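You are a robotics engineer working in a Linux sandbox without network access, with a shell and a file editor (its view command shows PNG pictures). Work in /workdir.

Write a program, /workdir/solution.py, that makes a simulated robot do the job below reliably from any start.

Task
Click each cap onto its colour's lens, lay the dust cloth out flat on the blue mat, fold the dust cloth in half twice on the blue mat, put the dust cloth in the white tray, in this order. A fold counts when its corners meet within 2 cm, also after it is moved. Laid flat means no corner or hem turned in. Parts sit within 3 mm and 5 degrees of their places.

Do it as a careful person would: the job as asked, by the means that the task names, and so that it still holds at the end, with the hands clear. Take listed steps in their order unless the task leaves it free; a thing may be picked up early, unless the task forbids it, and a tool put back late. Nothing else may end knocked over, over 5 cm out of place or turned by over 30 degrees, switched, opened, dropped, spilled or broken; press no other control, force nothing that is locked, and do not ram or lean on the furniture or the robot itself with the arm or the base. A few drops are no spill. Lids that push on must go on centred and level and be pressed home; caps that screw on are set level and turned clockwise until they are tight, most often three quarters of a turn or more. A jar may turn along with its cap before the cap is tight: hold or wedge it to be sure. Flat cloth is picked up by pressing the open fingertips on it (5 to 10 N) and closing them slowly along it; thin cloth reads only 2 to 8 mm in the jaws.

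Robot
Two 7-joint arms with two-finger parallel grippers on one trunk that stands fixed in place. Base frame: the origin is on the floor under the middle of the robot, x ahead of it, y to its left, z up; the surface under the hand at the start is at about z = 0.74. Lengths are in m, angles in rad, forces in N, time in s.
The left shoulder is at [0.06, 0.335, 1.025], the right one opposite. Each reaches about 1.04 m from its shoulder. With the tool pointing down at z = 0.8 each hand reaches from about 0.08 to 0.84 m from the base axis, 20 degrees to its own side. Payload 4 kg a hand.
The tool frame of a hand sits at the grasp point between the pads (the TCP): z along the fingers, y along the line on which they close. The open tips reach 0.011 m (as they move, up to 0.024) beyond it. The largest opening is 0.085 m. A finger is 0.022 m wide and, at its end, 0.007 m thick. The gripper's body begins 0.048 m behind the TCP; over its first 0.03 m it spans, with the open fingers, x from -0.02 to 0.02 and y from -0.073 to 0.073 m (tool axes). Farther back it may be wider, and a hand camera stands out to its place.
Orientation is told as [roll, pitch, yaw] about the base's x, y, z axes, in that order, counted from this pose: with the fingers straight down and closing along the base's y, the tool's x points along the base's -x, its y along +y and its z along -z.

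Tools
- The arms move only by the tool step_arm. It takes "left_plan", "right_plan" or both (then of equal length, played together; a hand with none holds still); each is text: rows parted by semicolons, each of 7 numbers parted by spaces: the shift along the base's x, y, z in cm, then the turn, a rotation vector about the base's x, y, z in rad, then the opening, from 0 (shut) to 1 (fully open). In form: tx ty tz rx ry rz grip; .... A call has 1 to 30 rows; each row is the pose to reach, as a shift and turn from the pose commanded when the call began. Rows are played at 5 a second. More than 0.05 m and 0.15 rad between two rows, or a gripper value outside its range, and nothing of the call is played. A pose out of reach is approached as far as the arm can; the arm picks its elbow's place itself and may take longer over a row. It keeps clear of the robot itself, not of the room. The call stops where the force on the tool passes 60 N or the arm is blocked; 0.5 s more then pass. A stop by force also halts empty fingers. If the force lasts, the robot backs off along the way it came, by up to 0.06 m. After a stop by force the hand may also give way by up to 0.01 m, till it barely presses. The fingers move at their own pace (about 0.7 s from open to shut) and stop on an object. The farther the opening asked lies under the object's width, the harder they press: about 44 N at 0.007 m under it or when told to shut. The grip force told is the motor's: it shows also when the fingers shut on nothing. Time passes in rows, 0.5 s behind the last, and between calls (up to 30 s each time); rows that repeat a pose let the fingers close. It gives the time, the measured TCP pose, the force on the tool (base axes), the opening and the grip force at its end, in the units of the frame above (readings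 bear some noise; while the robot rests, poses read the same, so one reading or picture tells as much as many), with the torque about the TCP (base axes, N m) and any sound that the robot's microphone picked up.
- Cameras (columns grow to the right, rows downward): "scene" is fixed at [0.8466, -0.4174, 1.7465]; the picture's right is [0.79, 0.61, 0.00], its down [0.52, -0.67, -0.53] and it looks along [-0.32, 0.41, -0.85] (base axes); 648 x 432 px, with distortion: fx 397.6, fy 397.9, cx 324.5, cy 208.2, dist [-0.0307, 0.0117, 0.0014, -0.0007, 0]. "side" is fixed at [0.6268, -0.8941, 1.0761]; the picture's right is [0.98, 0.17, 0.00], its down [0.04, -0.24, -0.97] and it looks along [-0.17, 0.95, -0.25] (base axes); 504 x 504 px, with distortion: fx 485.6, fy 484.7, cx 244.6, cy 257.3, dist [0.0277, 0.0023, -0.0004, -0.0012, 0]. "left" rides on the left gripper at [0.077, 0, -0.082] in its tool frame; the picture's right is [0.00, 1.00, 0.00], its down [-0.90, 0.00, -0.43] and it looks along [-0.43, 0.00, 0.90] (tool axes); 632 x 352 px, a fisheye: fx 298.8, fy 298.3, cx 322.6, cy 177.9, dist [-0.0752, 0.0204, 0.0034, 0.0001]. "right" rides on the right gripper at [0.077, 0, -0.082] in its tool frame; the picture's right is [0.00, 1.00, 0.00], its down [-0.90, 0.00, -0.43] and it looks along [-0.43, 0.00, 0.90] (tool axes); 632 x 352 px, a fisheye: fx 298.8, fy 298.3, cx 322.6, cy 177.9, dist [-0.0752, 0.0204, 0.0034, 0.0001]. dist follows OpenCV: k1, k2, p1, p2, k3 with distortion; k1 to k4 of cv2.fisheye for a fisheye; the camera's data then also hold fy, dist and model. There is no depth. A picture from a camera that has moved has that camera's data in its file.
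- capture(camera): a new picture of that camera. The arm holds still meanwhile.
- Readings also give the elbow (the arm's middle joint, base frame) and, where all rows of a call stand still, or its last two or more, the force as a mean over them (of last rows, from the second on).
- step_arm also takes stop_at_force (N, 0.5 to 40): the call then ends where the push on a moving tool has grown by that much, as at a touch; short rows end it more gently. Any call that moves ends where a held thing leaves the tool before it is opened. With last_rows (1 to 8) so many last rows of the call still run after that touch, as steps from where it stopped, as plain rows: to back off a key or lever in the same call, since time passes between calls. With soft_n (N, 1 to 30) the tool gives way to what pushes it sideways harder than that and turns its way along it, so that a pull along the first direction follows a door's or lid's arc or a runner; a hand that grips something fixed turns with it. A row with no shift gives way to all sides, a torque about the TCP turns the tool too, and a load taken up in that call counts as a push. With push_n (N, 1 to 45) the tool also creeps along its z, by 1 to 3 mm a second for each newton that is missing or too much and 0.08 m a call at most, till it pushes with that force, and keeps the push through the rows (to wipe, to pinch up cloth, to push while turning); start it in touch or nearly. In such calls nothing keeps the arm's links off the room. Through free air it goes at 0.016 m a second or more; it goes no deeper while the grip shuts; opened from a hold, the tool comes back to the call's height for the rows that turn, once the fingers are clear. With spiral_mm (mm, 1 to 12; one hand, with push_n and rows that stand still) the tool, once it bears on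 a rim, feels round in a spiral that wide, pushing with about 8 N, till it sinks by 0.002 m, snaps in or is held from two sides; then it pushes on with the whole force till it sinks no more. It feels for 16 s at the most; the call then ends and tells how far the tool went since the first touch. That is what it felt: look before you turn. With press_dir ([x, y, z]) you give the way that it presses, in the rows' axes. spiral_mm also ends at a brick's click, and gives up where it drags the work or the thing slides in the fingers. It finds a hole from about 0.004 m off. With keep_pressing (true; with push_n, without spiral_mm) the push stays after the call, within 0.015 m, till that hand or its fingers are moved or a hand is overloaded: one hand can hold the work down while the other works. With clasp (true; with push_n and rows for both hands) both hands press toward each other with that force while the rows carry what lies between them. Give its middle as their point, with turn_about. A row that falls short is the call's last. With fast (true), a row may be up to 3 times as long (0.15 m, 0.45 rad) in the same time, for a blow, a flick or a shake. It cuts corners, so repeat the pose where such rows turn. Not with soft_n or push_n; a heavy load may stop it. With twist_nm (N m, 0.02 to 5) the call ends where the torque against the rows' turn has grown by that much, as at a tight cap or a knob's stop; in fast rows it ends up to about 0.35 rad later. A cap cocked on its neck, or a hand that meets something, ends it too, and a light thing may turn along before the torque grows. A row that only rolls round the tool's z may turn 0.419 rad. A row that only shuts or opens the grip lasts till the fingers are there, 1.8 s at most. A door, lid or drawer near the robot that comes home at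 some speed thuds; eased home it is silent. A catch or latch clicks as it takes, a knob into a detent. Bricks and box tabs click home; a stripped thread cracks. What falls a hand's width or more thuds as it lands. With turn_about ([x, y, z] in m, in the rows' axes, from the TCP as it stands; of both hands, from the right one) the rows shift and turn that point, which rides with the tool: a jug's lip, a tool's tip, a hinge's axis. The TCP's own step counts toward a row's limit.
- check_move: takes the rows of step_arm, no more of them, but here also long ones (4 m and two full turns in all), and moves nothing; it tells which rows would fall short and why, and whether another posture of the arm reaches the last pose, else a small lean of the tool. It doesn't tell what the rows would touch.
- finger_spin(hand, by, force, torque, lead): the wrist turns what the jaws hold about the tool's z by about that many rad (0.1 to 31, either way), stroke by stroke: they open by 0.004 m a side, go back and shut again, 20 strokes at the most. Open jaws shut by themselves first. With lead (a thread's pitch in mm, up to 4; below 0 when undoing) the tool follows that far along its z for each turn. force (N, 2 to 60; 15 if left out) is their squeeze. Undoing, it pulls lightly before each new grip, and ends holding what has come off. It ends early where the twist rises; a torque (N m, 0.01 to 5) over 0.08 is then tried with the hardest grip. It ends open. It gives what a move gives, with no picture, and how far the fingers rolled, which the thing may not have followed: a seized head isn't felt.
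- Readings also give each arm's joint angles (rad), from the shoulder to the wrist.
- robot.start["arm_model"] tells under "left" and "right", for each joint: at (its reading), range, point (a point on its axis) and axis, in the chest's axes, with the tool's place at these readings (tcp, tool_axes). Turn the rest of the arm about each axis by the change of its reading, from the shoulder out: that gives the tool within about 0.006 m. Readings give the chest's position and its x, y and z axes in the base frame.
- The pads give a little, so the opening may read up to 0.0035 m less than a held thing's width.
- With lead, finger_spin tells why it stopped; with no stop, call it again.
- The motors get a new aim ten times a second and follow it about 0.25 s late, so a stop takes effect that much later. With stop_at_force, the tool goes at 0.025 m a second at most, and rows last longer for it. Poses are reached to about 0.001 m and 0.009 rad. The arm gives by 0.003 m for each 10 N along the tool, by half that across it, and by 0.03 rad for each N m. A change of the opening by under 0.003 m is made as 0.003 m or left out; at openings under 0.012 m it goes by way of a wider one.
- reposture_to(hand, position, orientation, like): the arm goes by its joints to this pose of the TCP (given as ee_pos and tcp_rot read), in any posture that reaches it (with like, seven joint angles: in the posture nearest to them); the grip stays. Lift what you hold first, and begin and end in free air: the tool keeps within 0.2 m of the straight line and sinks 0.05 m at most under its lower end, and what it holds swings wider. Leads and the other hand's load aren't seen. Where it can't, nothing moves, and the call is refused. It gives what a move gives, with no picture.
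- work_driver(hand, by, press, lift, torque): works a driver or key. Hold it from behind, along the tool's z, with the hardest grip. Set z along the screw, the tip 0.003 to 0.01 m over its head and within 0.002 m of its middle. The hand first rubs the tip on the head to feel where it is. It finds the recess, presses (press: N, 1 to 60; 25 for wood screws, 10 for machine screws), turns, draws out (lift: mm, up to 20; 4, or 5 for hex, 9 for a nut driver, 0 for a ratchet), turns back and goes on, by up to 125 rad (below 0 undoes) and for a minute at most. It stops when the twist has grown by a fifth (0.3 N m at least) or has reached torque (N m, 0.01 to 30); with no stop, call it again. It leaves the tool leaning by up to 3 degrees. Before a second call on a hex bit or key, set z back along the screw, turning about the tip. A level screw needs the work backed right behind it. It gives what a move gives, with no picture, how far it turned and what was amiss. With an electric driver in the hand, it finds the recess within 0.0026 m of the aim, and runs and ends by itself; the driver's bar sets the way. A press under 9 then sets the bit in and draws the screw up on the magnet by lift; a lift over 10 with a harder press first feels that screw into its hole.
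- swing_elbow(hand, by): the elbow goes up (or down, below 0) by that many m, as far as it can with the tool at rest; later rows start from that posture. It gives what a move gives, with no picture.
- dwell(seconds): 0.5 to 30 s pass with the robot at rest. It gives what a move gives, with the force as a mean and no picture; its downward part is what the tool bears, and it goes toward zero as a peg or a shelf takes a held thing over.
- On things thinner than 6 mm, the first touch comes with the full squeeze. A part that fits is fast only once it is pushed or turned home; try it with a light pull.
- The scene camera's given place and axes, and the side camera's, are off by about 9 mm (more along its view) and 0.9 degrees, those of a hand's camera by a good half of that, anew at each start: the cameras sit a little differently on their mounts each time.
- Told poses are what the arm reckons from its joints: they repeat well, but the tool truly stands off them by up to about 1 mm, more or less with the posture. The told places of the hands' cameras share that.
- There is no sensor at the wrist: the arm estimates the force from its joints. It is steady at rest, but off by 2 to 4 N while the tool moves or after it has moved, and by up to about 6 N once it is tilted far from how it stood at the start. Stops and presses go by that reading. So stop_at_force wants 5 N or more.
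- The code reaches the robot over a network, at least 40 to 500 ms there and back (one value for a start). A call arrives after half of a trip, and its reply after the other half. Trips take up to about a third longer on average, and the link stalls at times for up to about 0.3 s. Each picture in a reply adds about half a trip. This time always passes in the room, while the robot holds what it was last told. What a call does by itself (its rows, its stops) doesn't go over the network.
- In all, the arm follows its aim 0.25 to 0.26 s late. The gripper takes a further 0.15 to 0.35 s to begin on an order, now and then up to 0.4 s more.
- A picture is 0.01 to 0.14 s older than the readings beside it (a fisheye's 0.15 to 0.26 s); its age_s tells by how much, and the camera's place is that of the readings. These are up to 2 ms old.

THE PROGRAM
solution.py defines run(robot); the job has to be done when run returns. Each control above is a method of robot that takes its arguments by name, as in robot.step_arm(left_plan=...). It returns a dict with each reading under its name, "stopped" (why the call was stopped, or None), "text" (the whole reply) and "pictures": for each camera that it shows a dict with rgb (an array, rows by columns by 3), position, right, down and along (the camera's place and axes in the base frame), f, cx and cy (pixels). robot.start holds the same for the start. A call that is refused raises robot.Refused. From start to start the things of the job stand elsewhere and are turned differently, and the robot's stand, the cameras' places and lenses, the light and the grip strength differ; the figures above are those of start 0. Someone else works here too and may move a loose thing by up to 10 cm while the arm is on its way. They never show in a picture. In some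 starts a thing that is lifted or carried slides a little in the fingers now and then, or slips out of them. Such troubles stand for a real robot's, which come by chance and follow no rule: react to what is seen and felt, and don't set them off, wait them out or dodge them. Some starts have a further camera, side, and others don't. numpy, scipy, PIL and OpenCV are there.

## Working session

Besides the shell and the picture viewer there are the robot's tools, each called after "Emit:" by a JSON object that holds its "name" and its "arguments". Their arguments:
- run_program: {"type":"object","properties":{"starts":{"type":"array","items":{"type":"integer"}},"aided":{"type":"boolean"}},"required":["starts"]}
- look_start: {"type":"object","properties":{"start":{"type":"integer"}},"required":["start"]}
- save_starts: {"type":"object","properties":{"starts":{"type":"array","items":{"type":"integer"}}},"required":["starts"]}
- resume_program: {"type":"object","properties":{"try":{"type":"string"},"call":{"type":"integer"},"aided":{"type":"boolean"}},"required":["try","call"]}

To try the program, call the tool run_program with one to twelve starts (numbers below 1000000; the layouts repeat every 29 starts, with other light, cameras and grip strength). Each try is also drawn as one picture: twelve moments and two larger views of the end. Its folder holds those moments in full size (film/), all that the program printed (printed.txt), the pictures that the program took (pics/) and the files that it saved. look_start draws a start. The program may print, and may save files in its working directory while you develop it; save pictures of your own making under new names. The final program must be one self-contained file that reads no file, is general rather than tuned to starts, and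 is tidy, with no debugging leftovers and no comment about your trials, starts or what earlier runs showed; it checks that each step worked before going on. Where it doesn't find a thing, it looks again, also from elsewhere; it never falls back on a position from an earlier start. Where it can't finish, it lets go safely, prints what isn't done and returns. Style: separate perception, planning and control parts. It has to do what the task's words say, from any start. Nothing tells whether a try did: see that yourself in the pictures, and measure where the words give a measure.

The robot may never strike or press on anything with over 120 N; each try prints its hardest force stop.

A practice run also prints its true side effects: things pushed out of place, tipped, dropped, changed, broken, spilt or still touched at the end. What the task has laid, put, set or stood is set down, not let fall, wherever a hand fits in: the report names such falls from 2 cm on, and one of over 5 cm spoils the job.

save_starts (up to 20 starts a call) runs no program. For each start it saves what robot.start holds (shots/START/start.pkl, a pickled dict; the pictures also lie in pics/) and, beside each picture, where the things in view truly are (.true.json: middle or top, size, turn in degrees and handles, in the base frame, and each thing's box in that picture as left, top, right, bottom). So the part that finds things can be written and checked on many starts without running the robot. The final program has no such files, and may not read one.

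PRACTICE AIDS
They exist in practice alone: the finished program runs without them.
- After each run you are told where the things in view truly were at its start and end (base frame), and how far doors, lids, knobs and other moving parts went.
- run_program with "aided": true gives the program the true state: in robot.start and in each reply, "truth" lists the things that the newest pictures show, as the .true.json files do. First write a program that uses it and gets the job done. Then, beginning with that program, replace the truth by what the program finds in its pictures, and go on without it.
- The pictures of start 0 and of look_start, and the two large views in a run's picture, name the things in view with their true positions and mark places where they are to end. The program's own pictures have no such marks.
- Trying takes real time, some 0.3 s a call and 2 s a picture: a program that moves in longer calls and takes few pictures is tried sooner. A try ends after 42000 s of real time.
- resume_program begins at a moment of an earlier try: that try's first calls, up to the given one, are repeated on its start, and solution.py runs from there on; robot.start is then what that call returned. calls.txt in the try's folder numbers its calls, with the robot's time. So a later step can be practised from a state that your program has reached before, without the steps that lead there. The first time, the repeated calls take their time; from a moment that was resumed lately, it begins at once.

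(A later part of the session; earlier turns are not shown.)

```bash
cd /workdir && ls && wc -l src/*.py && cat mk.sh && ls exp dev && ls runs | tail -20
```

```text
__pycache__
dev
exp
mk.sh
montage.py
pics
pv.sh
runs
shots
solution.py
src
src_bak_049
src_bak_050
src_bak_052
src_bak_057
src_bak_071
src_bak_072
src_bak_075
src_bak_082
src_bak_085Y
src_bak_089
src_bak_090pin
start0
v
   68 src/00_head.py
   97 src/10_see.py
  124 src/12_table.py
  172 src/14_caps.py
  161 src/16_cloth.py
   45 src/18_tray.py
  109 src/20_kin.py
   20 src/21_survey.py
   70 src/22_capplan.py
  304 src/24_clothplan.py
  118 src/30_arms.py
   37 src/35_site.py
  197 src/40_capjob.py
  288 src/50_clothjob.py
   96 src/90_dev.py
 1906 total
#!/bin/bash
# mk.sh exp.py : library + experiment -> solution.py
cd /workdir; cat src/[0-8]*.py src/90_dev.py $1 > solution.py; python3 -m py_compile solution.py
dev:
base0.py
cam.py
colors.py
edit.py
ik.py
last.py
layouts.py
lg.sh
lib.py
masks.py
orth.py
ov.py
pick.py
strip.py
t_b2.py
t_bot.py
t_bundle.py
t_c.py
t_cal.py
t_cor.py
t_fit.py
t_flat.py
t_hover.py
t_lens.py
t_mat.py
t_plan.py
t_res.py
t_res2.py
t_scene.py
t_sp.py
t_tray.py
t_tray0.py
t_w.py
zoom.py

exp:
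a1.py
a2.py
a3.py
a4.py
c1.py
c2.py
c3.py
counter
f2.py
g1.py
g2.py
g3.py
g4.py
g5.py
g6.py
g7.py
g8.py
k1.py
p2.py
p3.py
p4.py
p5.py
p6.py
pt.py
r1.py
r10.py
r11.py
r12.py
r13.py
r14.py
r15.py
r16.py
r2.py
r3.py
r4.py
r5.py
r6.py
r7.py
r8.py
r9.py
s1.py
s2.py
s3.py
t1.py
t2.py
t3.py
094_start12
095_start15
096_start16
097_start10
098_start12
099_start9
100_start12
101_start16
102_start10
103_start9
104_start12
105_start10
106_start12
107_start9
108_start10
109_start16
110_start9
111_start10
112_start9
113_start10
```

```bash
cd /workdir && cat src/50_clothjob.py
```

```text
# ---------------------------------------------------------------------------
# Control: the cloth
# ---------------------------------------------------------------------------

PLEAT_WIDTHS = (0.00175, 0.0045)
CLOTH_TRIES = 12


class ClothWork:
    """Both hands spread the cloth, fold it twice and put it in the tray."""

    def __init__(self, arms, site):
        self.arms, self.site, self.mat = arms, site, site.mat
        self.tray = None
        self.folds = 0
        self.spreads = 0
        self.shakes = 0

    def finish(self):
        """Goes on from wherever a trouble has left the cloth; tells whether it lies folded in the tray."""
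        for _ in range(CLOTH_TRIES):
            try:
                if self.folds < 2:
                    self.fold_again(self.fold_once(*self.lay_flat()))
                self.stow()
                return True
            except Trouble as trouble:
                print(f"cloth: {trouble}")
                log("TROUBLE", trouble); log_cloth(self.arms, "then")  # DEV
                self.let_go()
        return False

    def lift(self, hands, height):
        self.arms.follow([{hand: pose._replace(p=pose.p + height * UP) for hand in hands if (pose := self.arms.pose(hand))}])

    def rise(self):
        """Lifts the hands that are near the table."""
        low = [hand for hand in HANDS if self.arms.pose(hand).p[2] < TABLE_Z + 0.12]
        if low:
            self.lift(low, 0.07)

    def slip_off(self, hand):
        """Opens a hand and draws it back along its fingers."""
        pose = self.arms.pose(hand)
        pose = pose._replace(grip=max(pose.grip, 0.3))
        back = pose._replace(p=pose.p - 0.045 * pose.R[:, 2])
        self.arms.follow([{hand: pose}, {hand: back}, {hand: back._replace(p=point(back.p, max(back.p[2], TABLE_Z + 0.16)))}])

    def let_go(self):
        """Sets down what the hands hold, and takes them clear, as far as each of these moves succeeds."""
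        aloft = [hand for hand in HANDS if self.arms.holds(hand) and tips_of(self.arms.pose(hand))[2] > MAT_Z + 0.05][:1]
        others = sorted((hand for hand in HANDS if hand not in aloft), key=lambda hand: -SIDE[hand] * self.arms.pose(hand).p[1])
        for move, hands in ((self.slip_off, others), (self.step_aside, others), (self.trail, aloft)):
            for hand in hands:
                with suppress(Trouble):
                    move(hand)

    def step_aside(self, hand):
        self.arms.straighten(hand, aside_pose(hand, self.mat))

    def trail(self, hand):
        self.arms.follow(trailing_way(hand, self.arms.pose(hand), self.mat), step=0.035)
        self.slip_off(hand)
        self.folds = 0

    def carry(self, ways, step):
        """Moves the held cloth, and checks that the hands still have it."""
        self.arms.follow(ways, step=step)
        if not all(self.arms.holds(hand) for hand in ways[0]):
            raise Trouble("it has left the fingers")

    def look_over(self):
        """Lifts both hands over the mat and takes their pictures."""
        self.rise()
        self.arms.travel({hand: overview_pose(hand, self.mat) for hand in HANDS})
        views = self.arms.look(*HANDS)
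        log_cloth(self.arms, "overview")  # DEV
        return views

    def overview(self):
        """The cloth's outline; once it has been on its way to the tray, it is looked for there too."""
        views = self.look_over()
        return Outline(views + [self.look_at_tray("left")] if self.tray else views, self.mat)

    def take_hold(self, closings, outline, radius):
        """Presses the open fingertips on the cloth, if it still lies as it did, closes them along it and lifts it a little."""
        starts = {hand: poses[0] for hand, poses in closings.items()}
        self.arms.travel({hand: pose._replace(p=pose.p + 0.046 * UP) for hand, pose in starts.items()})
        self.arms.follow([starts], stop_at_force=15)
        if not all(outline.matches(view, tips_of(pose)[:2], radius) for view, pose in zip(self.arms.look(*starts), starts.values())):
            log(" match", DEBUG["match"])  # DEV
            raise Trouble("it has been moved")
        self.arms.play({hand: [pose._replace(p=pose.p + self.arms.pose(hand).p - poses[0].p) for pose in poses]
                        for hand, poses in closings.items()}, push_n=9, press_dir=DOWNWARD)
        self.lift(starts, 0.025)
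        log(" pinch", DEBUG["match"], [rel_near(self.arms, hand) for hand in starts])  # DEV

    def pinch(self, nips, outline, radius):
        self.take_hold({hand: [nip_pose(nip, 0.004)._replace(grip=share * nip.opening) for share in (1, 1, 0, 0)]
                        for hand, nip in nips.items()}, outline, radius)

    def has_pleat(self, hand):
        return PLEAT_WIDTHS[0] < self.arms.width(hand) < PLEAT_WIDTHS[1]

    def unpinch(self, nips):
        """Sets the pleats down and opens the fingers along the cloth, which smooths them out."""
        self.arms.follow([{hand: nip_pose(nip, 0.003)._replace(grip=0) for hand, nip in nips.items()}])
        self.arms.play({hand: [self.arms.pose(hand)._replace(grip=share * nip.opening) for share in (0, 0, 1)]
                        for hand, nip in nips.items()}, push_n=5, press_dir=DOWNWARD)
        self.lift(nips, 0.04)

    def take_corner(self, hand, corner):
        """Looks at a corner from close by and pinches it, anew after each miss; gives the corner as it was taken."""
        nip = corner_nip(hand, corner)[0]
        for attempt in range(5):
            self.arms.travel({hand: nip_pose(nip, 0.14)._replace(grip=1)})
            outline = Outline(self.arms.look(hand), self.mat)
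            was = corner.xy  # DEV
            corner = outline.corner_near(corner.xy, 0.04)
            if corner is None or corner_nip(hand, corner) is None:
                raise Trouble("a corner is not where it was")
            k = true_corners(self.arms, 0); log(" corner", hand, "%.2f" % corner.flaw, "moved", corner.xy - was, "err", k is not None and min(corner.xy - k[:, :2], key=np.linalg.norm))  # DEV
            nip = corner_nip(hand, corner)[0]
            self.pinch({hand: nip}, outline, 0.05)
            if self.has_pleat(hand) or attempt >= 2 and self.arms.holds(hand):
                return corner
            self.unpinch({hand: nip})
        raise Trouble("the fingers got no hold of a corner")

    def spread(self, corners):
        self.spreads += 1
        if hand_gap(self.arms.pose("left"), nip_pose(corner_nip("right", corners["right"])[0], 0.14)) < 0.1:
            self.arms.travel({"left": aside_pose("left", self.mat)})
        corners["right"] = self.take_corner("right", corners["right"])
        self.arms.follow([{"right": SpreadPlan(corners, self.mat).making_room("right")}])
        corners["left"] = self.take_corner("left", corners["left"])
        plan = SpreadPlan(corners, self.mat)
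        self.carry(plan.hang(), 0.04)
        self.arms.follow(plan.lay(), step=0.025)
        log(" laid", [rel_near(self.arms, hand) for hand in HANDS])  # DEV
        self.arms.follow(plan.release(), step=0.012)

    def shake_out(self, outline):
        """Undoes folds and tangles, each time from another side, so that other corners show."""
        hand, nip = loose_end(outline, self.mat, -2.0 + 2.4 * self.shakes)
        self.shakes += 1
        self.arms.travel({other: aside_pose(other, self.mat) for other in HANDS if other != hand})
        self.pinch({hand: nip}, outline, 0.05)
        if not self.arms.holds(hand):
            raise Trouble("the fingers closed on nothing")
        self.trail(hand)
        self.spreads = 0

    def slide(self, strokes):
        """Presses the shut fingertips on the cloth and slides it over the mat."""
        self.arms.travel({hand: nip_pose(start, 0.05) for hand, (start, _) in strokes.items()})
        self.arms.follow([{hand: nip_pose(start, 0.004) for hand, (start, _) in strokes.items()}])
        self.arms.play({hand: [between(nip_pose(start, 0.004), nip_pose(end, 0.004), share) for share in (0, 0, *np.linspace(0, 1, 11))]
                        for hand, (start, end) in strokes.items()}, push_n=6, press_dir=DOWNWARD)
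        log(" slide", [(a.xy, b.xy - a.xy) for a, b in strokes.values()])  # DEV
        self.lift(strokes, 0.03)

    def lay_flat(self):
        """Works on the cloth till it lies flat; gives its outline and its corners."""
        smoothed = 0
        for _ in range(10):
            outline = self.overview()
            corners = outline.flat_corners()
            log("flat?", corners is not None, DEBUG["flat"], "area %.3f" % (outline.area / CLOTH_SIZE.prod()))  # DEV
            if corners is not None and (smoothed or not self.spreads):
                self.folds = self.spreads = 0
                return outline, corners
            smoothed = smoothed + 1 if outline.area > 0.9 * CLOTH_SIZE.prod() and smoothed < 3 else 0
            if smoothed:
                self.slide(drawing_strokes(outline, self.mat))
            elif self.folds == 0 and self.spreads < 4 and (corners := short_edge(outline.corners())):
                log("spread", DEBUG["pairs"][:3], [k.xy for k in corners.values()])  # DEV
                self.spread(corners)
            else:
                self.shake_out(outline)
        raise Trouble("it does not lie flat")

    def pinch_middles(self, nips, outline, outward):
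        """Pinches the middles of edges, and checks that as much cloth lies on either side of each hand."""
        self.pinch(nips, outline, 0.2)
        for view, hand in zip(self.arms.look(*nips), nips):
            off = to_middle(cloth_rim(view, self.mat), tips_of(self.arms.pose(hand))[:2], outward[hand])
            log(" off", hand, off, DEBUG["ends"])  # DEV
            if not self.has_pleat(hand) or off is not None and np.linalg.norm(off) > 0.006:
                self.unpinch(nips)
                raise Trouble("the fingers missed the middle of an edge")

    def fold_once(self, outline, corners):
        """Leaves the left hand on the crease; gives the rectangle of the halved cloth."""
        plan = FirstFoldPlan(corners, self.mat, self.site.table_edge)
        self.pinch_middles(plan.nips, outline, {hand: nip.yaw for hand, nip in plan.nips.items()})
        self.folds = 1
        self.carry(plan.hang(), 0.03)
        self.carry(plan.lay(), 0.025)
        self.arms.follow(plan.release(), step=0.03)
        self.lift(["right"], 0.08)
        self.arms.travel({"right": looking_pose(plan.goal.middle - 0.03 * plan.goal.axes[1], FOLD_YAW + np.pi, 0.26)})
        return self.halved(plan.goal)

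    def halved(self, goal):
        outline, beyond = Outline(self.arms.look("right"), self.mat), self.site.table_edge + 0.005
        half = outline.sheet(HALF_SIZE, goal, beyond)
        log_cloth(self.arms, "half"); log("half", np.array(half), outline.fits(half, HALF_SIZE, beyond), DEBUG["fits"])  # DEV
        if not outline.fits(half, HALF_SIZE, beyond):
            raise Trouble("the first fold is askew")
        return half

    def fold_again(self, half):
        plan = SecondFoldPlan(half, self.site.table_edge)
        first, *others = plan.approach()
        self.arms.travel(first)
        self.arms.follow(others)
        self.arms.follow(plan.scoop(), step=0.006)
        log(" scoop overhang", plan.overhang, rel_near(self.arms, "right"))  # DEV
        if not self.has_pleat("right"):
            raise Trouble("the fingers did not get both corners")
        held = {hand: tips_of(self.arms.pose(hand))[:2] for hand in HANDS}
        self.carry(plan.flip(held), 0.045)
        left, right = (lower_corner(view, near, half.axes * [[-SIDE[hand]], [1]])
                       for hand, view, near in zip(HANDS, self.arms.look(*HANDS), half.corners[[1, 0]]))
        corner = Rectangle(*right, azimuth(left - right), 0, 0)
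        log_stack(self.arms, "rot %.0f moved %s" % (np.degrees(corner.yaw - half.yaw), _fmt((corner.middle - half.corners[0]) @ half.axes.T)), corner)  # DEV
        landing = plan.land(held, corner)
        self.arms.follow(landing, step=0.015)
        log_stack(self.arms, "landed", corner); self.arms.look("right")  # DEV
        self.arms.follow(plan.release(landing[-1]), step=0.015)
        log_stack(self.arms, "released", corner)  # DEV
        self.folds = 2
        self.lift(HANDS, 0.08)
        self.arms.travel({"left": overview_pose("left", self.mat)})
        self.arms.straighten("right", overview_pose("right", self.mat))

    def quartered(self, outline):
        """The rectangle of the twice folded cloth."""
        folded = outline.sheet(QUARTER_SIZE)
        log("folded", np.array(folded), "area %.3f" % (4 * outline.area / np.prod(CLOTH_SIZE)), outline.fits(folded, QUARTER_SIZE), DEBUG["fits"])  # DEV
        if not outline.fits(folded, QUARTER_SIZE) and not DEBUG.get("lenient"):
            self.folds = 1
            raise Trouble("the second fold is askew")
        return folded

    def note_tray(self, hand, view, least):
        """Keeps the tray's place if a view confirms at least that share of its outline."""
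        tray, confirmed = find_tray(view, self.site.mats[hand])
        log("tray", hand, tray and np.array(tray), confirmed, truth(self.arms.reading).get("white tray", {}).get("top"))  # DEV
        if confirmed >= least:
            self.tray = tray

    def look_at_tray(self, hand):
        self.arms.travel({other: aside_pose(other, self.mat) for other in HANDS if other != hand})
        self.arms.travel({hand: tray_poses(self.mat)[hand]})
        view = self.arms.look(hand)[0]
        self.note_tray(hand, view, 0.7)
        return view

    def stow(self):
        outline = self.overview()
        plan = StowPlan(self.quartered(outline))
        for hand in HANDS:
            if self.tray is None:
                self.look_at_tray(hand)
        if self.tray is None:
            raise Trouble("the tray is not in sight")
        self.arms.travel({"right": aside_pose("right", self.mat)})
        gaps(self.arms, "before", plan.yaw - np.pi)  # DEV
        self.take_hold({"left": plan.clamp()}, outline, 0.15)
        gaps(self.arms, "clamped", plan.yaw - np.pi)  # DEV
        if not self.arms.holds("left"):
            raise Trouble("the fingers missed the crease")
        self.carry(plan.carry(self.tray), 0.03)
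        self.note_tray("left", self.arms.look("left")[0], 0.5)
        gaps(self.arms, "carried", self.tray.yaw)  # DEV
        self.arms.follow(plan.lower(self.tray), step=0.03)
        gaps(self.arms, "lowered", self.tray.yaw)  # DEV
        self.arms.follow(plan.release(self.tray))
        self.rise()
        outline = Outline([self.look_at_tray("left")], self.mat)
        gaps(self.arms, "stowed", self.tray.yaw); log("in tray", self.tray.outside(outline.border).max())  # DEV
        self.quartered(outline)
        if self.tray.outside(outline.border).max() > -0.002:
            raise Trouble("it is not all inside the tray")
```

```bash
cd /workdir && cat src/24_clothplan.py
```

```text
# ---------------------------------------------------------------------------
# Planning: where to take hold of the cloth
# ---------------------------------------------------------------------------

SIDE = {"left": 1, "right": -1}
CORNER_INSET = np.array([0.02, 0.013])
CORNER_OPENING = 0.45
# A pinch on the lying cloth: the fingers close at xy, along the edge there.
Nip = namedtuple("Nip", "xy yaw tilt opening")


def overview_pose(hand, mat):
    return Pose(np.array([mat.x - 0.06, mat.y + SIDE[hand] * 0.16, TABLE_Z + 0.33]), tool(SIDE[hand] * np.pi / 2, -0.25), 1)


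def aside_pose(hand, mat):
    return Pose(np.array([mat.x - 0.2, SIDE[hand] * 0.45, TABLE_Z + 0.28]), tool(SIDE[hand] * np.pi / 2), 1)


def looking_pose(xy, yaw, height):
    """The pose whose camera looks down on a place, clear of the fingers."""
    return Pose(point(xy + 0.054 * heading(yaw), TABLE_Z + height), tool(yaw, -0.25), 1)


def tray_poses(mat):
    """For each hand, a pose from which its camera sees the table to the left of the mat."""
    beside = mat.middle + [-0.03, mat.width / 2 + 0.14]
    return {"left": looking_pose(beside, np.pi / 2, 0.3),
            "right": tips_at("right", beside - [0.08, 0.27], 0.27, tool(-np.pi / 2, 0.1), 1)}


def nip_at(hand, xy, yaw, opening):
    """The pinch in reach, both fingertips level, that tilts and turns least from a yaw; None where there is none."""
    options = [(turned, tilt) for turned in (0, -0.17, 0.17, -0.35, 0.35) for tilt in np.arange(-0.75, 0.31, 0.025)]
    for turned, tilt in sorted(options, key=lambda option: 0.35 * abs(option[0]) + abs(option[1])):
        nip = Nip(xy, yaw + turned, tilt, opening)
        if wrist_distance(hand, *nip_pose(nip, 0.04)[:2]) <= WRIST_REACH + 0.005:
            return nip
    return None


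def nip_pose(nip, height):
    """The pose with the fingers' lowest edges at a height over the pinch."""
    R = tool(nip.yaw, nip.tilt)
    past = FINGER_HALF_WIDTH * np.clip(nip.tilt / 0.3, -1, 1) * np.cos(nip.tilt) * heading(nip.yaw)
    edge = FINGER_HALF_WIDTH * abs(np.sin(nip.tilt))
    return Pose(point(nip.xy + past, MAT_Z + height + edge) - TIP_AHEAD * R[:, 2], R, nip.opening)


def corner_nip(hand, corner):
    """The pinch at a corner, and the turn that brings its trailing edge round toward the robot."""
    trailing = corner.ahead if hand == "left" else corner.behind
    xy = corner.xy + CORNER_INSET @ [heading(trailing), heading(trailing + SIDE[hand] * np.pi / 2)]
    swing = wrap(np.pi - trailing)

    def room(nip):
        first = winding(hand, nip_pose(nip, 0))
        last = winding(hand, Pose(np.array([0.6, SIDE[hand] * 0.13, 0.85]), tool(nip.yaw + swing), 0))
        return min(abs(wrap(first)), abs(wrap(last)), 0.5) - max(nip.tilt, 0) - 9 * (abs(last - first + swing) > np.pi) - 0.01 * first

    nips = [nip for way in (1, -1) if (nip := nip_at(hand, xy, trailing + way * np.pi / 2, CORNER_OPENING))]
    if not nips:
        return None
    nip = max(nips, key=room)
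    return nip._replace(tilt=min(nip.tilt, -0.3)) if hand == "left" else nip, swing


def short_edge(corners):
    """The two corners, by hand, that most likely end one short edge of the cloth, and can be held uncrossed."""
    pairs = []
    for right in corners:
        for left in corners:
            way = left.xy - right.xy
            span, across = np.linalg.norm(way), azimuth(way)
            if 0.11 < span < CLOTH_SIZE[1] + 0.015 and corner_nip("left", left) and corner_nip("right", right):
                twist = abs(wrap(right.ahead - across)) + abs(wrap(left.behind - across - np.pi))
                crossed = max(0, abs(wrap(across - np.pi / 2)) - 1.6)
                pairs.append((left.flaw + right.flaw + twist + 5 * crossed, len(pairs), {"left": left, "right": right}))
    DEBUG["pairs"] = [round(p[0], 2) for p in sorted(pairs)]  # DEV
    return min(pairs)[2] if pairs else None


# ---------------------------------------------------------------------------
# Planning: ways for the held cloth
# ---------------------------------------------------------------------------

class SpreadPlan:
    """Hangs the cloth by two corners in front of the table and draws it over the edge on to the mat."""

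    def __init__(self, corners, mat):
        self.nips, self.swings = ({hand: corner_nip(hand, corners[hand])[k] for hand in HANDS} for k in (0, 1))
        self.origin = np.array([mat.x - mat.length / 2, np.clip(0, mat.y - 0.04, mat.y + 0.04)])
        self.across = azimuth(corners["left"].xy - corners["right"].xy)

    def making_room(self, hand):
        """Where the hand that has its corner waits, leaning away from the other corner."""
        nip = self.nips[hand]
        toward = self.across + (np.pi if hand == "left" else 0)
        return tips_at(hand, nip.xy, 0.03, leaned(tool(nip.yaw), toward, 0.45))

    def both(self, ahead, height, lean, grip=0.0, share=1.0, half_span=CLOTH_SIZE[1] / 2 - CORNER_INSET[1] - 0.003):
        across = heading(np.pi / 2 + (1 - share) * wrap(self.across - np.pi / 2))
        return {hand: tips_at(hand, self.origin + [ahead, 0] + SIDE[hand] * half_span * across, height,
                              leaned(tool(self.nips[hand].yaw + share * self.swings[hand]), 0, lean), grip)
                for hand in HANDS}

    def hang(self):
        return [self.both(0.13, 0.18, 0, share=0.6, half_span=0.12), self.both(0.03, 0.36, -0.25), self.both(-0.045, 0.36, -0.3)]

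    def lay(self):
        """Ends with a small step back, so that the leading hem does not roll under."""
        return [self.both(-0.045, 0.30, -0.3), self.both(0.025, 0.28, -0.15), self.both(0.265, 0.06, 0.25),
                self.both(0.425, 0.035, 0.3), self.both(0.415, 0.007, 0.3)]

    def release(self):
        return [self.both(0.415, 0.05, 0.3, 0.3)]


def loose_end(outline, mat, toward):
    """A hand, and its pinch on the part of the cloth that juts out farthest toward an azimuth."""
    inner = outline.chart.xy[outline.depths > min(0.02, 0.7 * outline.depths.max())]
    for xy in inner[np.argsort(-inner @ heading(toward))][::50]:
        hand = "left" if xy[1] > mat.y else "right"
        if xy[0] > mat.x - mat.length / 2 + 0.015 and (nip := nip_at(hand, xy, SIDE[hand] * np.pi / 2, CORNER_OPENING)):
            return hand, nip
    raise Trouble("no part of the cloth is in reach")


def trailing_way(hand, pose, mat):
    """Lets the cloth hang out from one hand, and trails it down across the mat."""
    R = tool(azimuth(-pose.R[:, 0]))
    stops = [(tips_of(pose)[:2] - mat.middle, 0.36), ([-0.05, -0.1 * SIDE[hand]], 0.4), ([0.02, 0.17 * SIDE[hand]], 0.015)]
    return [{hand: tips_at(hand, mat.middle + xy, height, R)} for xy, height in stops]


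def stroke(hand, start, end):
    """The shut fingertips' places at the two ends of a slide."""
    nip = nip_at(hand, max(start, end, key=lambda xy: np.linalg.norm(xy - SHOULDER[hand][:2])), np.pi, 0)
    if nip is None:
        raise Trouble("a corner is out of reach")
    return [nip._replace(xy=xy, tilt=min(nip.tilt, -0.3)) for xy in (start, end)]


def drawing_strokes(outline, mat):
    """Strokes that draw the cloth by two corners to the mat's free end: it gets taut, and what is turned under rolls out."""
    sheet = outline.sheet(CLOTH_SIZE)
    end = 1 if sheet.x < mat.x else -1
    goal = np.array([mat.x + end * (mat.length / 2 - 0.012), np.clip(sheet.y, mat.y - 0.07, mat.y + 0.07)])
    strokes = {}
    for hand in HANDS:
        outward = np.array([end, SIDE[hand]])
        corner, inset = outline.border[np.argmax(outline.border @ (outward @ sheet.axes))], 0.013 * outward @ sheet.axes
        strokes[hand] = stroke(hand, corner - inset, goal + [0, SIDE[hand] * (CLOTH_SIZE[1] / 2 + 0.004)] - inset)
    return strokes


EDGE_INSET = 0.02
EDGE_OPENING = 0.5
FOLD_YAW = np.radians(20)
OVERHANG = 0.033


class FirstFoldPlan:
    """Lifts the cloth by the middles of its long edges, so that it hangs in halves, and lays it down aslant.

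    The two left corners end up just over the table's edge, where a finger can get under both.
    """

    def __init__(self, corners, mat, table_edge):
        near_right, far_right, far_left, near_left = corners
        self.nips = {}
        for hand, near, far in (("left", near_left, far_left), ("right", near_right, far_right)):
            yaw = azimuth(far - near) + SIDE[hand] * np.pi / 2
            self.nips[hand] = nip_at(hand, (near + far) / 2 - EDGE_INSET * heading(yaw), yaw, EDGE_OPENING)
        self.half_span = np.linalg.norm(self.nips["left"].xy - self.nips["right"].xy) / 2 - 0.001
        overhanging = np.array([table_edge - OVERHANG, min(0.15, mat.y + 0.17)])
        self.goal = Rectangle(*(overhanging + HALF_SIZE * [0.5, -0.5] @ Rectangle(0, 0, FOLD_YAW, 0, 0).axes), FOLD_YAW, *HALF_SIZE)

    def both(self, ahead, height, lean, grip=0.0):
        crease = self.goal.length / 2 - 0.0235 + ahead
        return {hand: tips_at(hand, self.goal.middle + np.array([crease, SIDE[hand] * self.half_span]) @ self.goal.axes, height,
                              leaned(tool(FOLD_YAW + SIDE[hand] * np.pi / 2), FOLD_YAW, -lean), grip) for hand in HANDS}

    def hang(self):
        return [self.both(0, 0.2, 0.1), self.both(-0.27, 0.2, 0.25), self.both(-0.26, 0.14, 0.25)]

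    def lay(self):
        return [self.both(-0.056, 0.04, 0.3), self.both(0, 0.01, 0.45)]

    def release(self):
        return [{"right": self.both(0.025, 0.05, 0.45, 0.3)["right"]}]


SCOOP_INSET = 0.016
SCOOP_LEAN = 1.35
SCOOP_OPENING = 0.6
SCOOP_LOSS = 0.016
LANDING_LEAN = -0.15
TUNE = {"more": 0.0, "scale": 1.0}  # DEV
# Shares of the way across, and the hands' heights there: just enough to peel the cloth up to its middle.
FLIP_ARC = ([0, 0.025, 0.1, 0.25, 0.4, 0.6, 0.8, 0.95], [0.01, 0.045, 0.078, 0.102, 0.095, 0.07, 0.045, 0.03])


class SecondFoldPlan:
    """The right hand takes the overhanging corners and turns them over; the left, still on the crease, goes along."""

    def __init__(self, half, table_edge):
        self.half = half
        self.along, self.across = half.axes
        side = half.corners[3] - SCOOP_INSET * self.across
        self.spot = side + self.along * (table_edge - 0.01 - side[0]) / self.along[0]
        self.overhang = (self.spot - side) @ self.along

    def axes(self, lean, roll=0.0):
        return turn(self.half.yaw * UP) @ leaned(tool(np.pi / 2 - roll), 0, lean)

    def lower_finger_at(self, back, z, R, grip=SCOOP_OPENING):
        upward = R[:, 1] * np.sign(R[2, 1])
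        tip = point(self.spot - back * self.along, z)
        return {"right": Pose(tip + upward * grip * FULL_OPENING / 2 - tip_ahead(grip) * R[:, 2], R, grip)}

    def approach(self):
        level = self.axes(SCOOP_LEAN)
        return [{"right": tips_at("right", [0.45, self.spot[1] - 0.1], 0.17, tool(-np.pi / 2), SCOOP_OPENING)},
                self.lower_finger_at(0.01, TABLE_Z + 0.12, self.axes(0.9, np.pi)),
                {"right": Pose(point(self.spot - 0.03 * self.along, TABLE_Z + 0.12), self.axes(1.0, np.pi / 2), SCOOP_OPENING)},
                self.lower_finger_at(0.03, TABLE_Z + 0.08, self.axes(1.1)), self.lower_finger_at(0.04, TABLE_Z + 0.02, level),
                self.lower_finger_at(0.035, TABLE_Z - 0.031, level), self.lower_finger_at(0, TABLE_Z - 0.031, level)]

    def scoop(self):
        level = self.axes(SCOOP_LEAN)
        return [self.lower_finger_at(0.002, TABLE_Z - 0.005, level),
                *(self.lower_finger_at(0.003, TABLE_Z + 0.008, level, grip) for grip in (0.4, 0.25, 0.1, 0, 0, 0))]

    def over(self, held, corner, share, height, least_lean=0.7):
        """Both hands a share of the way from where they held the upper half to over the lower half's corners."""
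        span = (held["left"] - held["right"]) @ self.along - 0.003
        inserted = self.overhang - SCOOP_LOSS
        landings = {"right": [inserted, 0.02], "left": [inserted + span, 0.023]}
        right, left = (held[hand] + share * (corner.middle + landings[hand] @ corner.axes - held[hand]) for hand in landings)
        roll = min(np.pi, 1.2 * np.arccos(1 - 2 * share))
        R = turn((corner.yaw - self.half.yaw) * UP) @ self.axes(max(least_lean, SCOOP_LEAN - 0.5 * roll), roll)
        return {"right": Pose(point(right, MAT_Z + 0.003 + height) - TIP_AHEAD * R[:, 2], R, 0),
                "left": tips_at("left", left, height + (TUNE["more"] - 0.02) * np.sin(roll),
                                leaned(tool(corner.yaw + np.pi / 2 + roll), corner.yaw, -0.45))}

    def flip(self, held):
        corner = Rectangle(*self.half.corners[0], self.half.yaw, 0, 0)
        return [self.over(held, corner, share, TUNE["scale"] * np.interp(share, *FLIP_ARC))
                for share in (1 - np.cos(np.linspace(0, 2.7, 21))) / 2]

    def land(self, held, corner):
        return [self.over(held, corner, 1, 0.022, 0.5), self.over(held, corner, 1, 0.009, LANDING_LEAN)]

    def release(self, poses):
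        """The right hand's front finger stays over the corners while the other one opens away from them."""
        left, right = poses["left"], poses["right"]
        pin = point(tips_of(right), MAT_Z + 0.007)
        ways = [Pose(pin - grip * FULL_OPENING / 2 * right.R[:, 1] - tip_ahead(grip) * right.R[:, 2], right.R, grip)
                for grip in (0, 0.15, 0.2, 0.25, 0.3, 0.35, 0.4, 0.4, 0.4)]
        return [*({"right": pose} for pose in ways), {"right": ways[-1]._replace(p=ways[-1].p + 0.04 * UP)},
                {"left": tips_at("left", tips_of(left)[:2] + 0.025 * self.along, 0.05, left.R, 0.3)}]


CLAMP_INSET = 0.028
CLAMP_WIDTH = 0.05
CLAMP_LEAN = 0.17


class StowPlan:
    """The left hand clamps the folded cloth at its last bend and draws it over the wall into the tray."""

    def __init__(self, folded):
        self.across = folded.axes[1]
        self.yaw = folded.yaw + np.pi
        self.lead = folded.width / 2 - CLAMP_INSET
        self.spot = folded.middle + self.lead * self.across

    def clamp(self):
        """One finger stays on top of the layers, while the other slides in over the mat and takes up the bend."""
        R = leaned(tool(self.yaw), azimuth(-self.across), CLAMP_LEAN)
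        outward = R[:, 1] * np.sign(R[:2, 1] @ self.across)
        inner = point(self.spot, MAT_Z + 0.006 - CLAMP_WIDTH * outward[2])
        grips = CLAMP_WIDTH / FULL_OPENING * np.array([1, 1, 1, *np.linspace(0.94, 0.25, 12), 0, 0, 0])
        places = [inner + grip * FULL_OPENING / 2 * outward - tip_ahead(grip) * R[:, 2] for grip in grips]
        return [Pose(point(place, places[0][2]), R, grip) for place, grip in zip(places, grips)]

    @staticmethod
    def at(tray, ahead, height, grip=0.0):
        return {"left": tips_at("left", tray.middle + ahead * tray.axes[1], height, tool(tray.yaw + np.pi), grip)}

    def carry(self, tray):
        """The way to just before the tray's wall; none for a cloth that is there already."""
        ahead = (self.spot - tray.middle) @ tray.axes[1]
        return [{"left": tips_at("left", self.spot + 0.03 * self.across, 0.04, tool(self.yaw))},
                *(self.at(tray, *stop) for stop in ((-0.26, 0.05), (-0.16, 0.075)) if stop[0] > ahead)]

    def lower(self, tray):
        return [self.at(tray, 0, 0.07), self.at(tray, self.lead - 0.015, 0.055), self.at(tray, self.lead + 0.012, 0.015)]

    def release(self, tray):
        return [self.at(tray, self.lead + 0.015, 0.06, 0.2)]
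```

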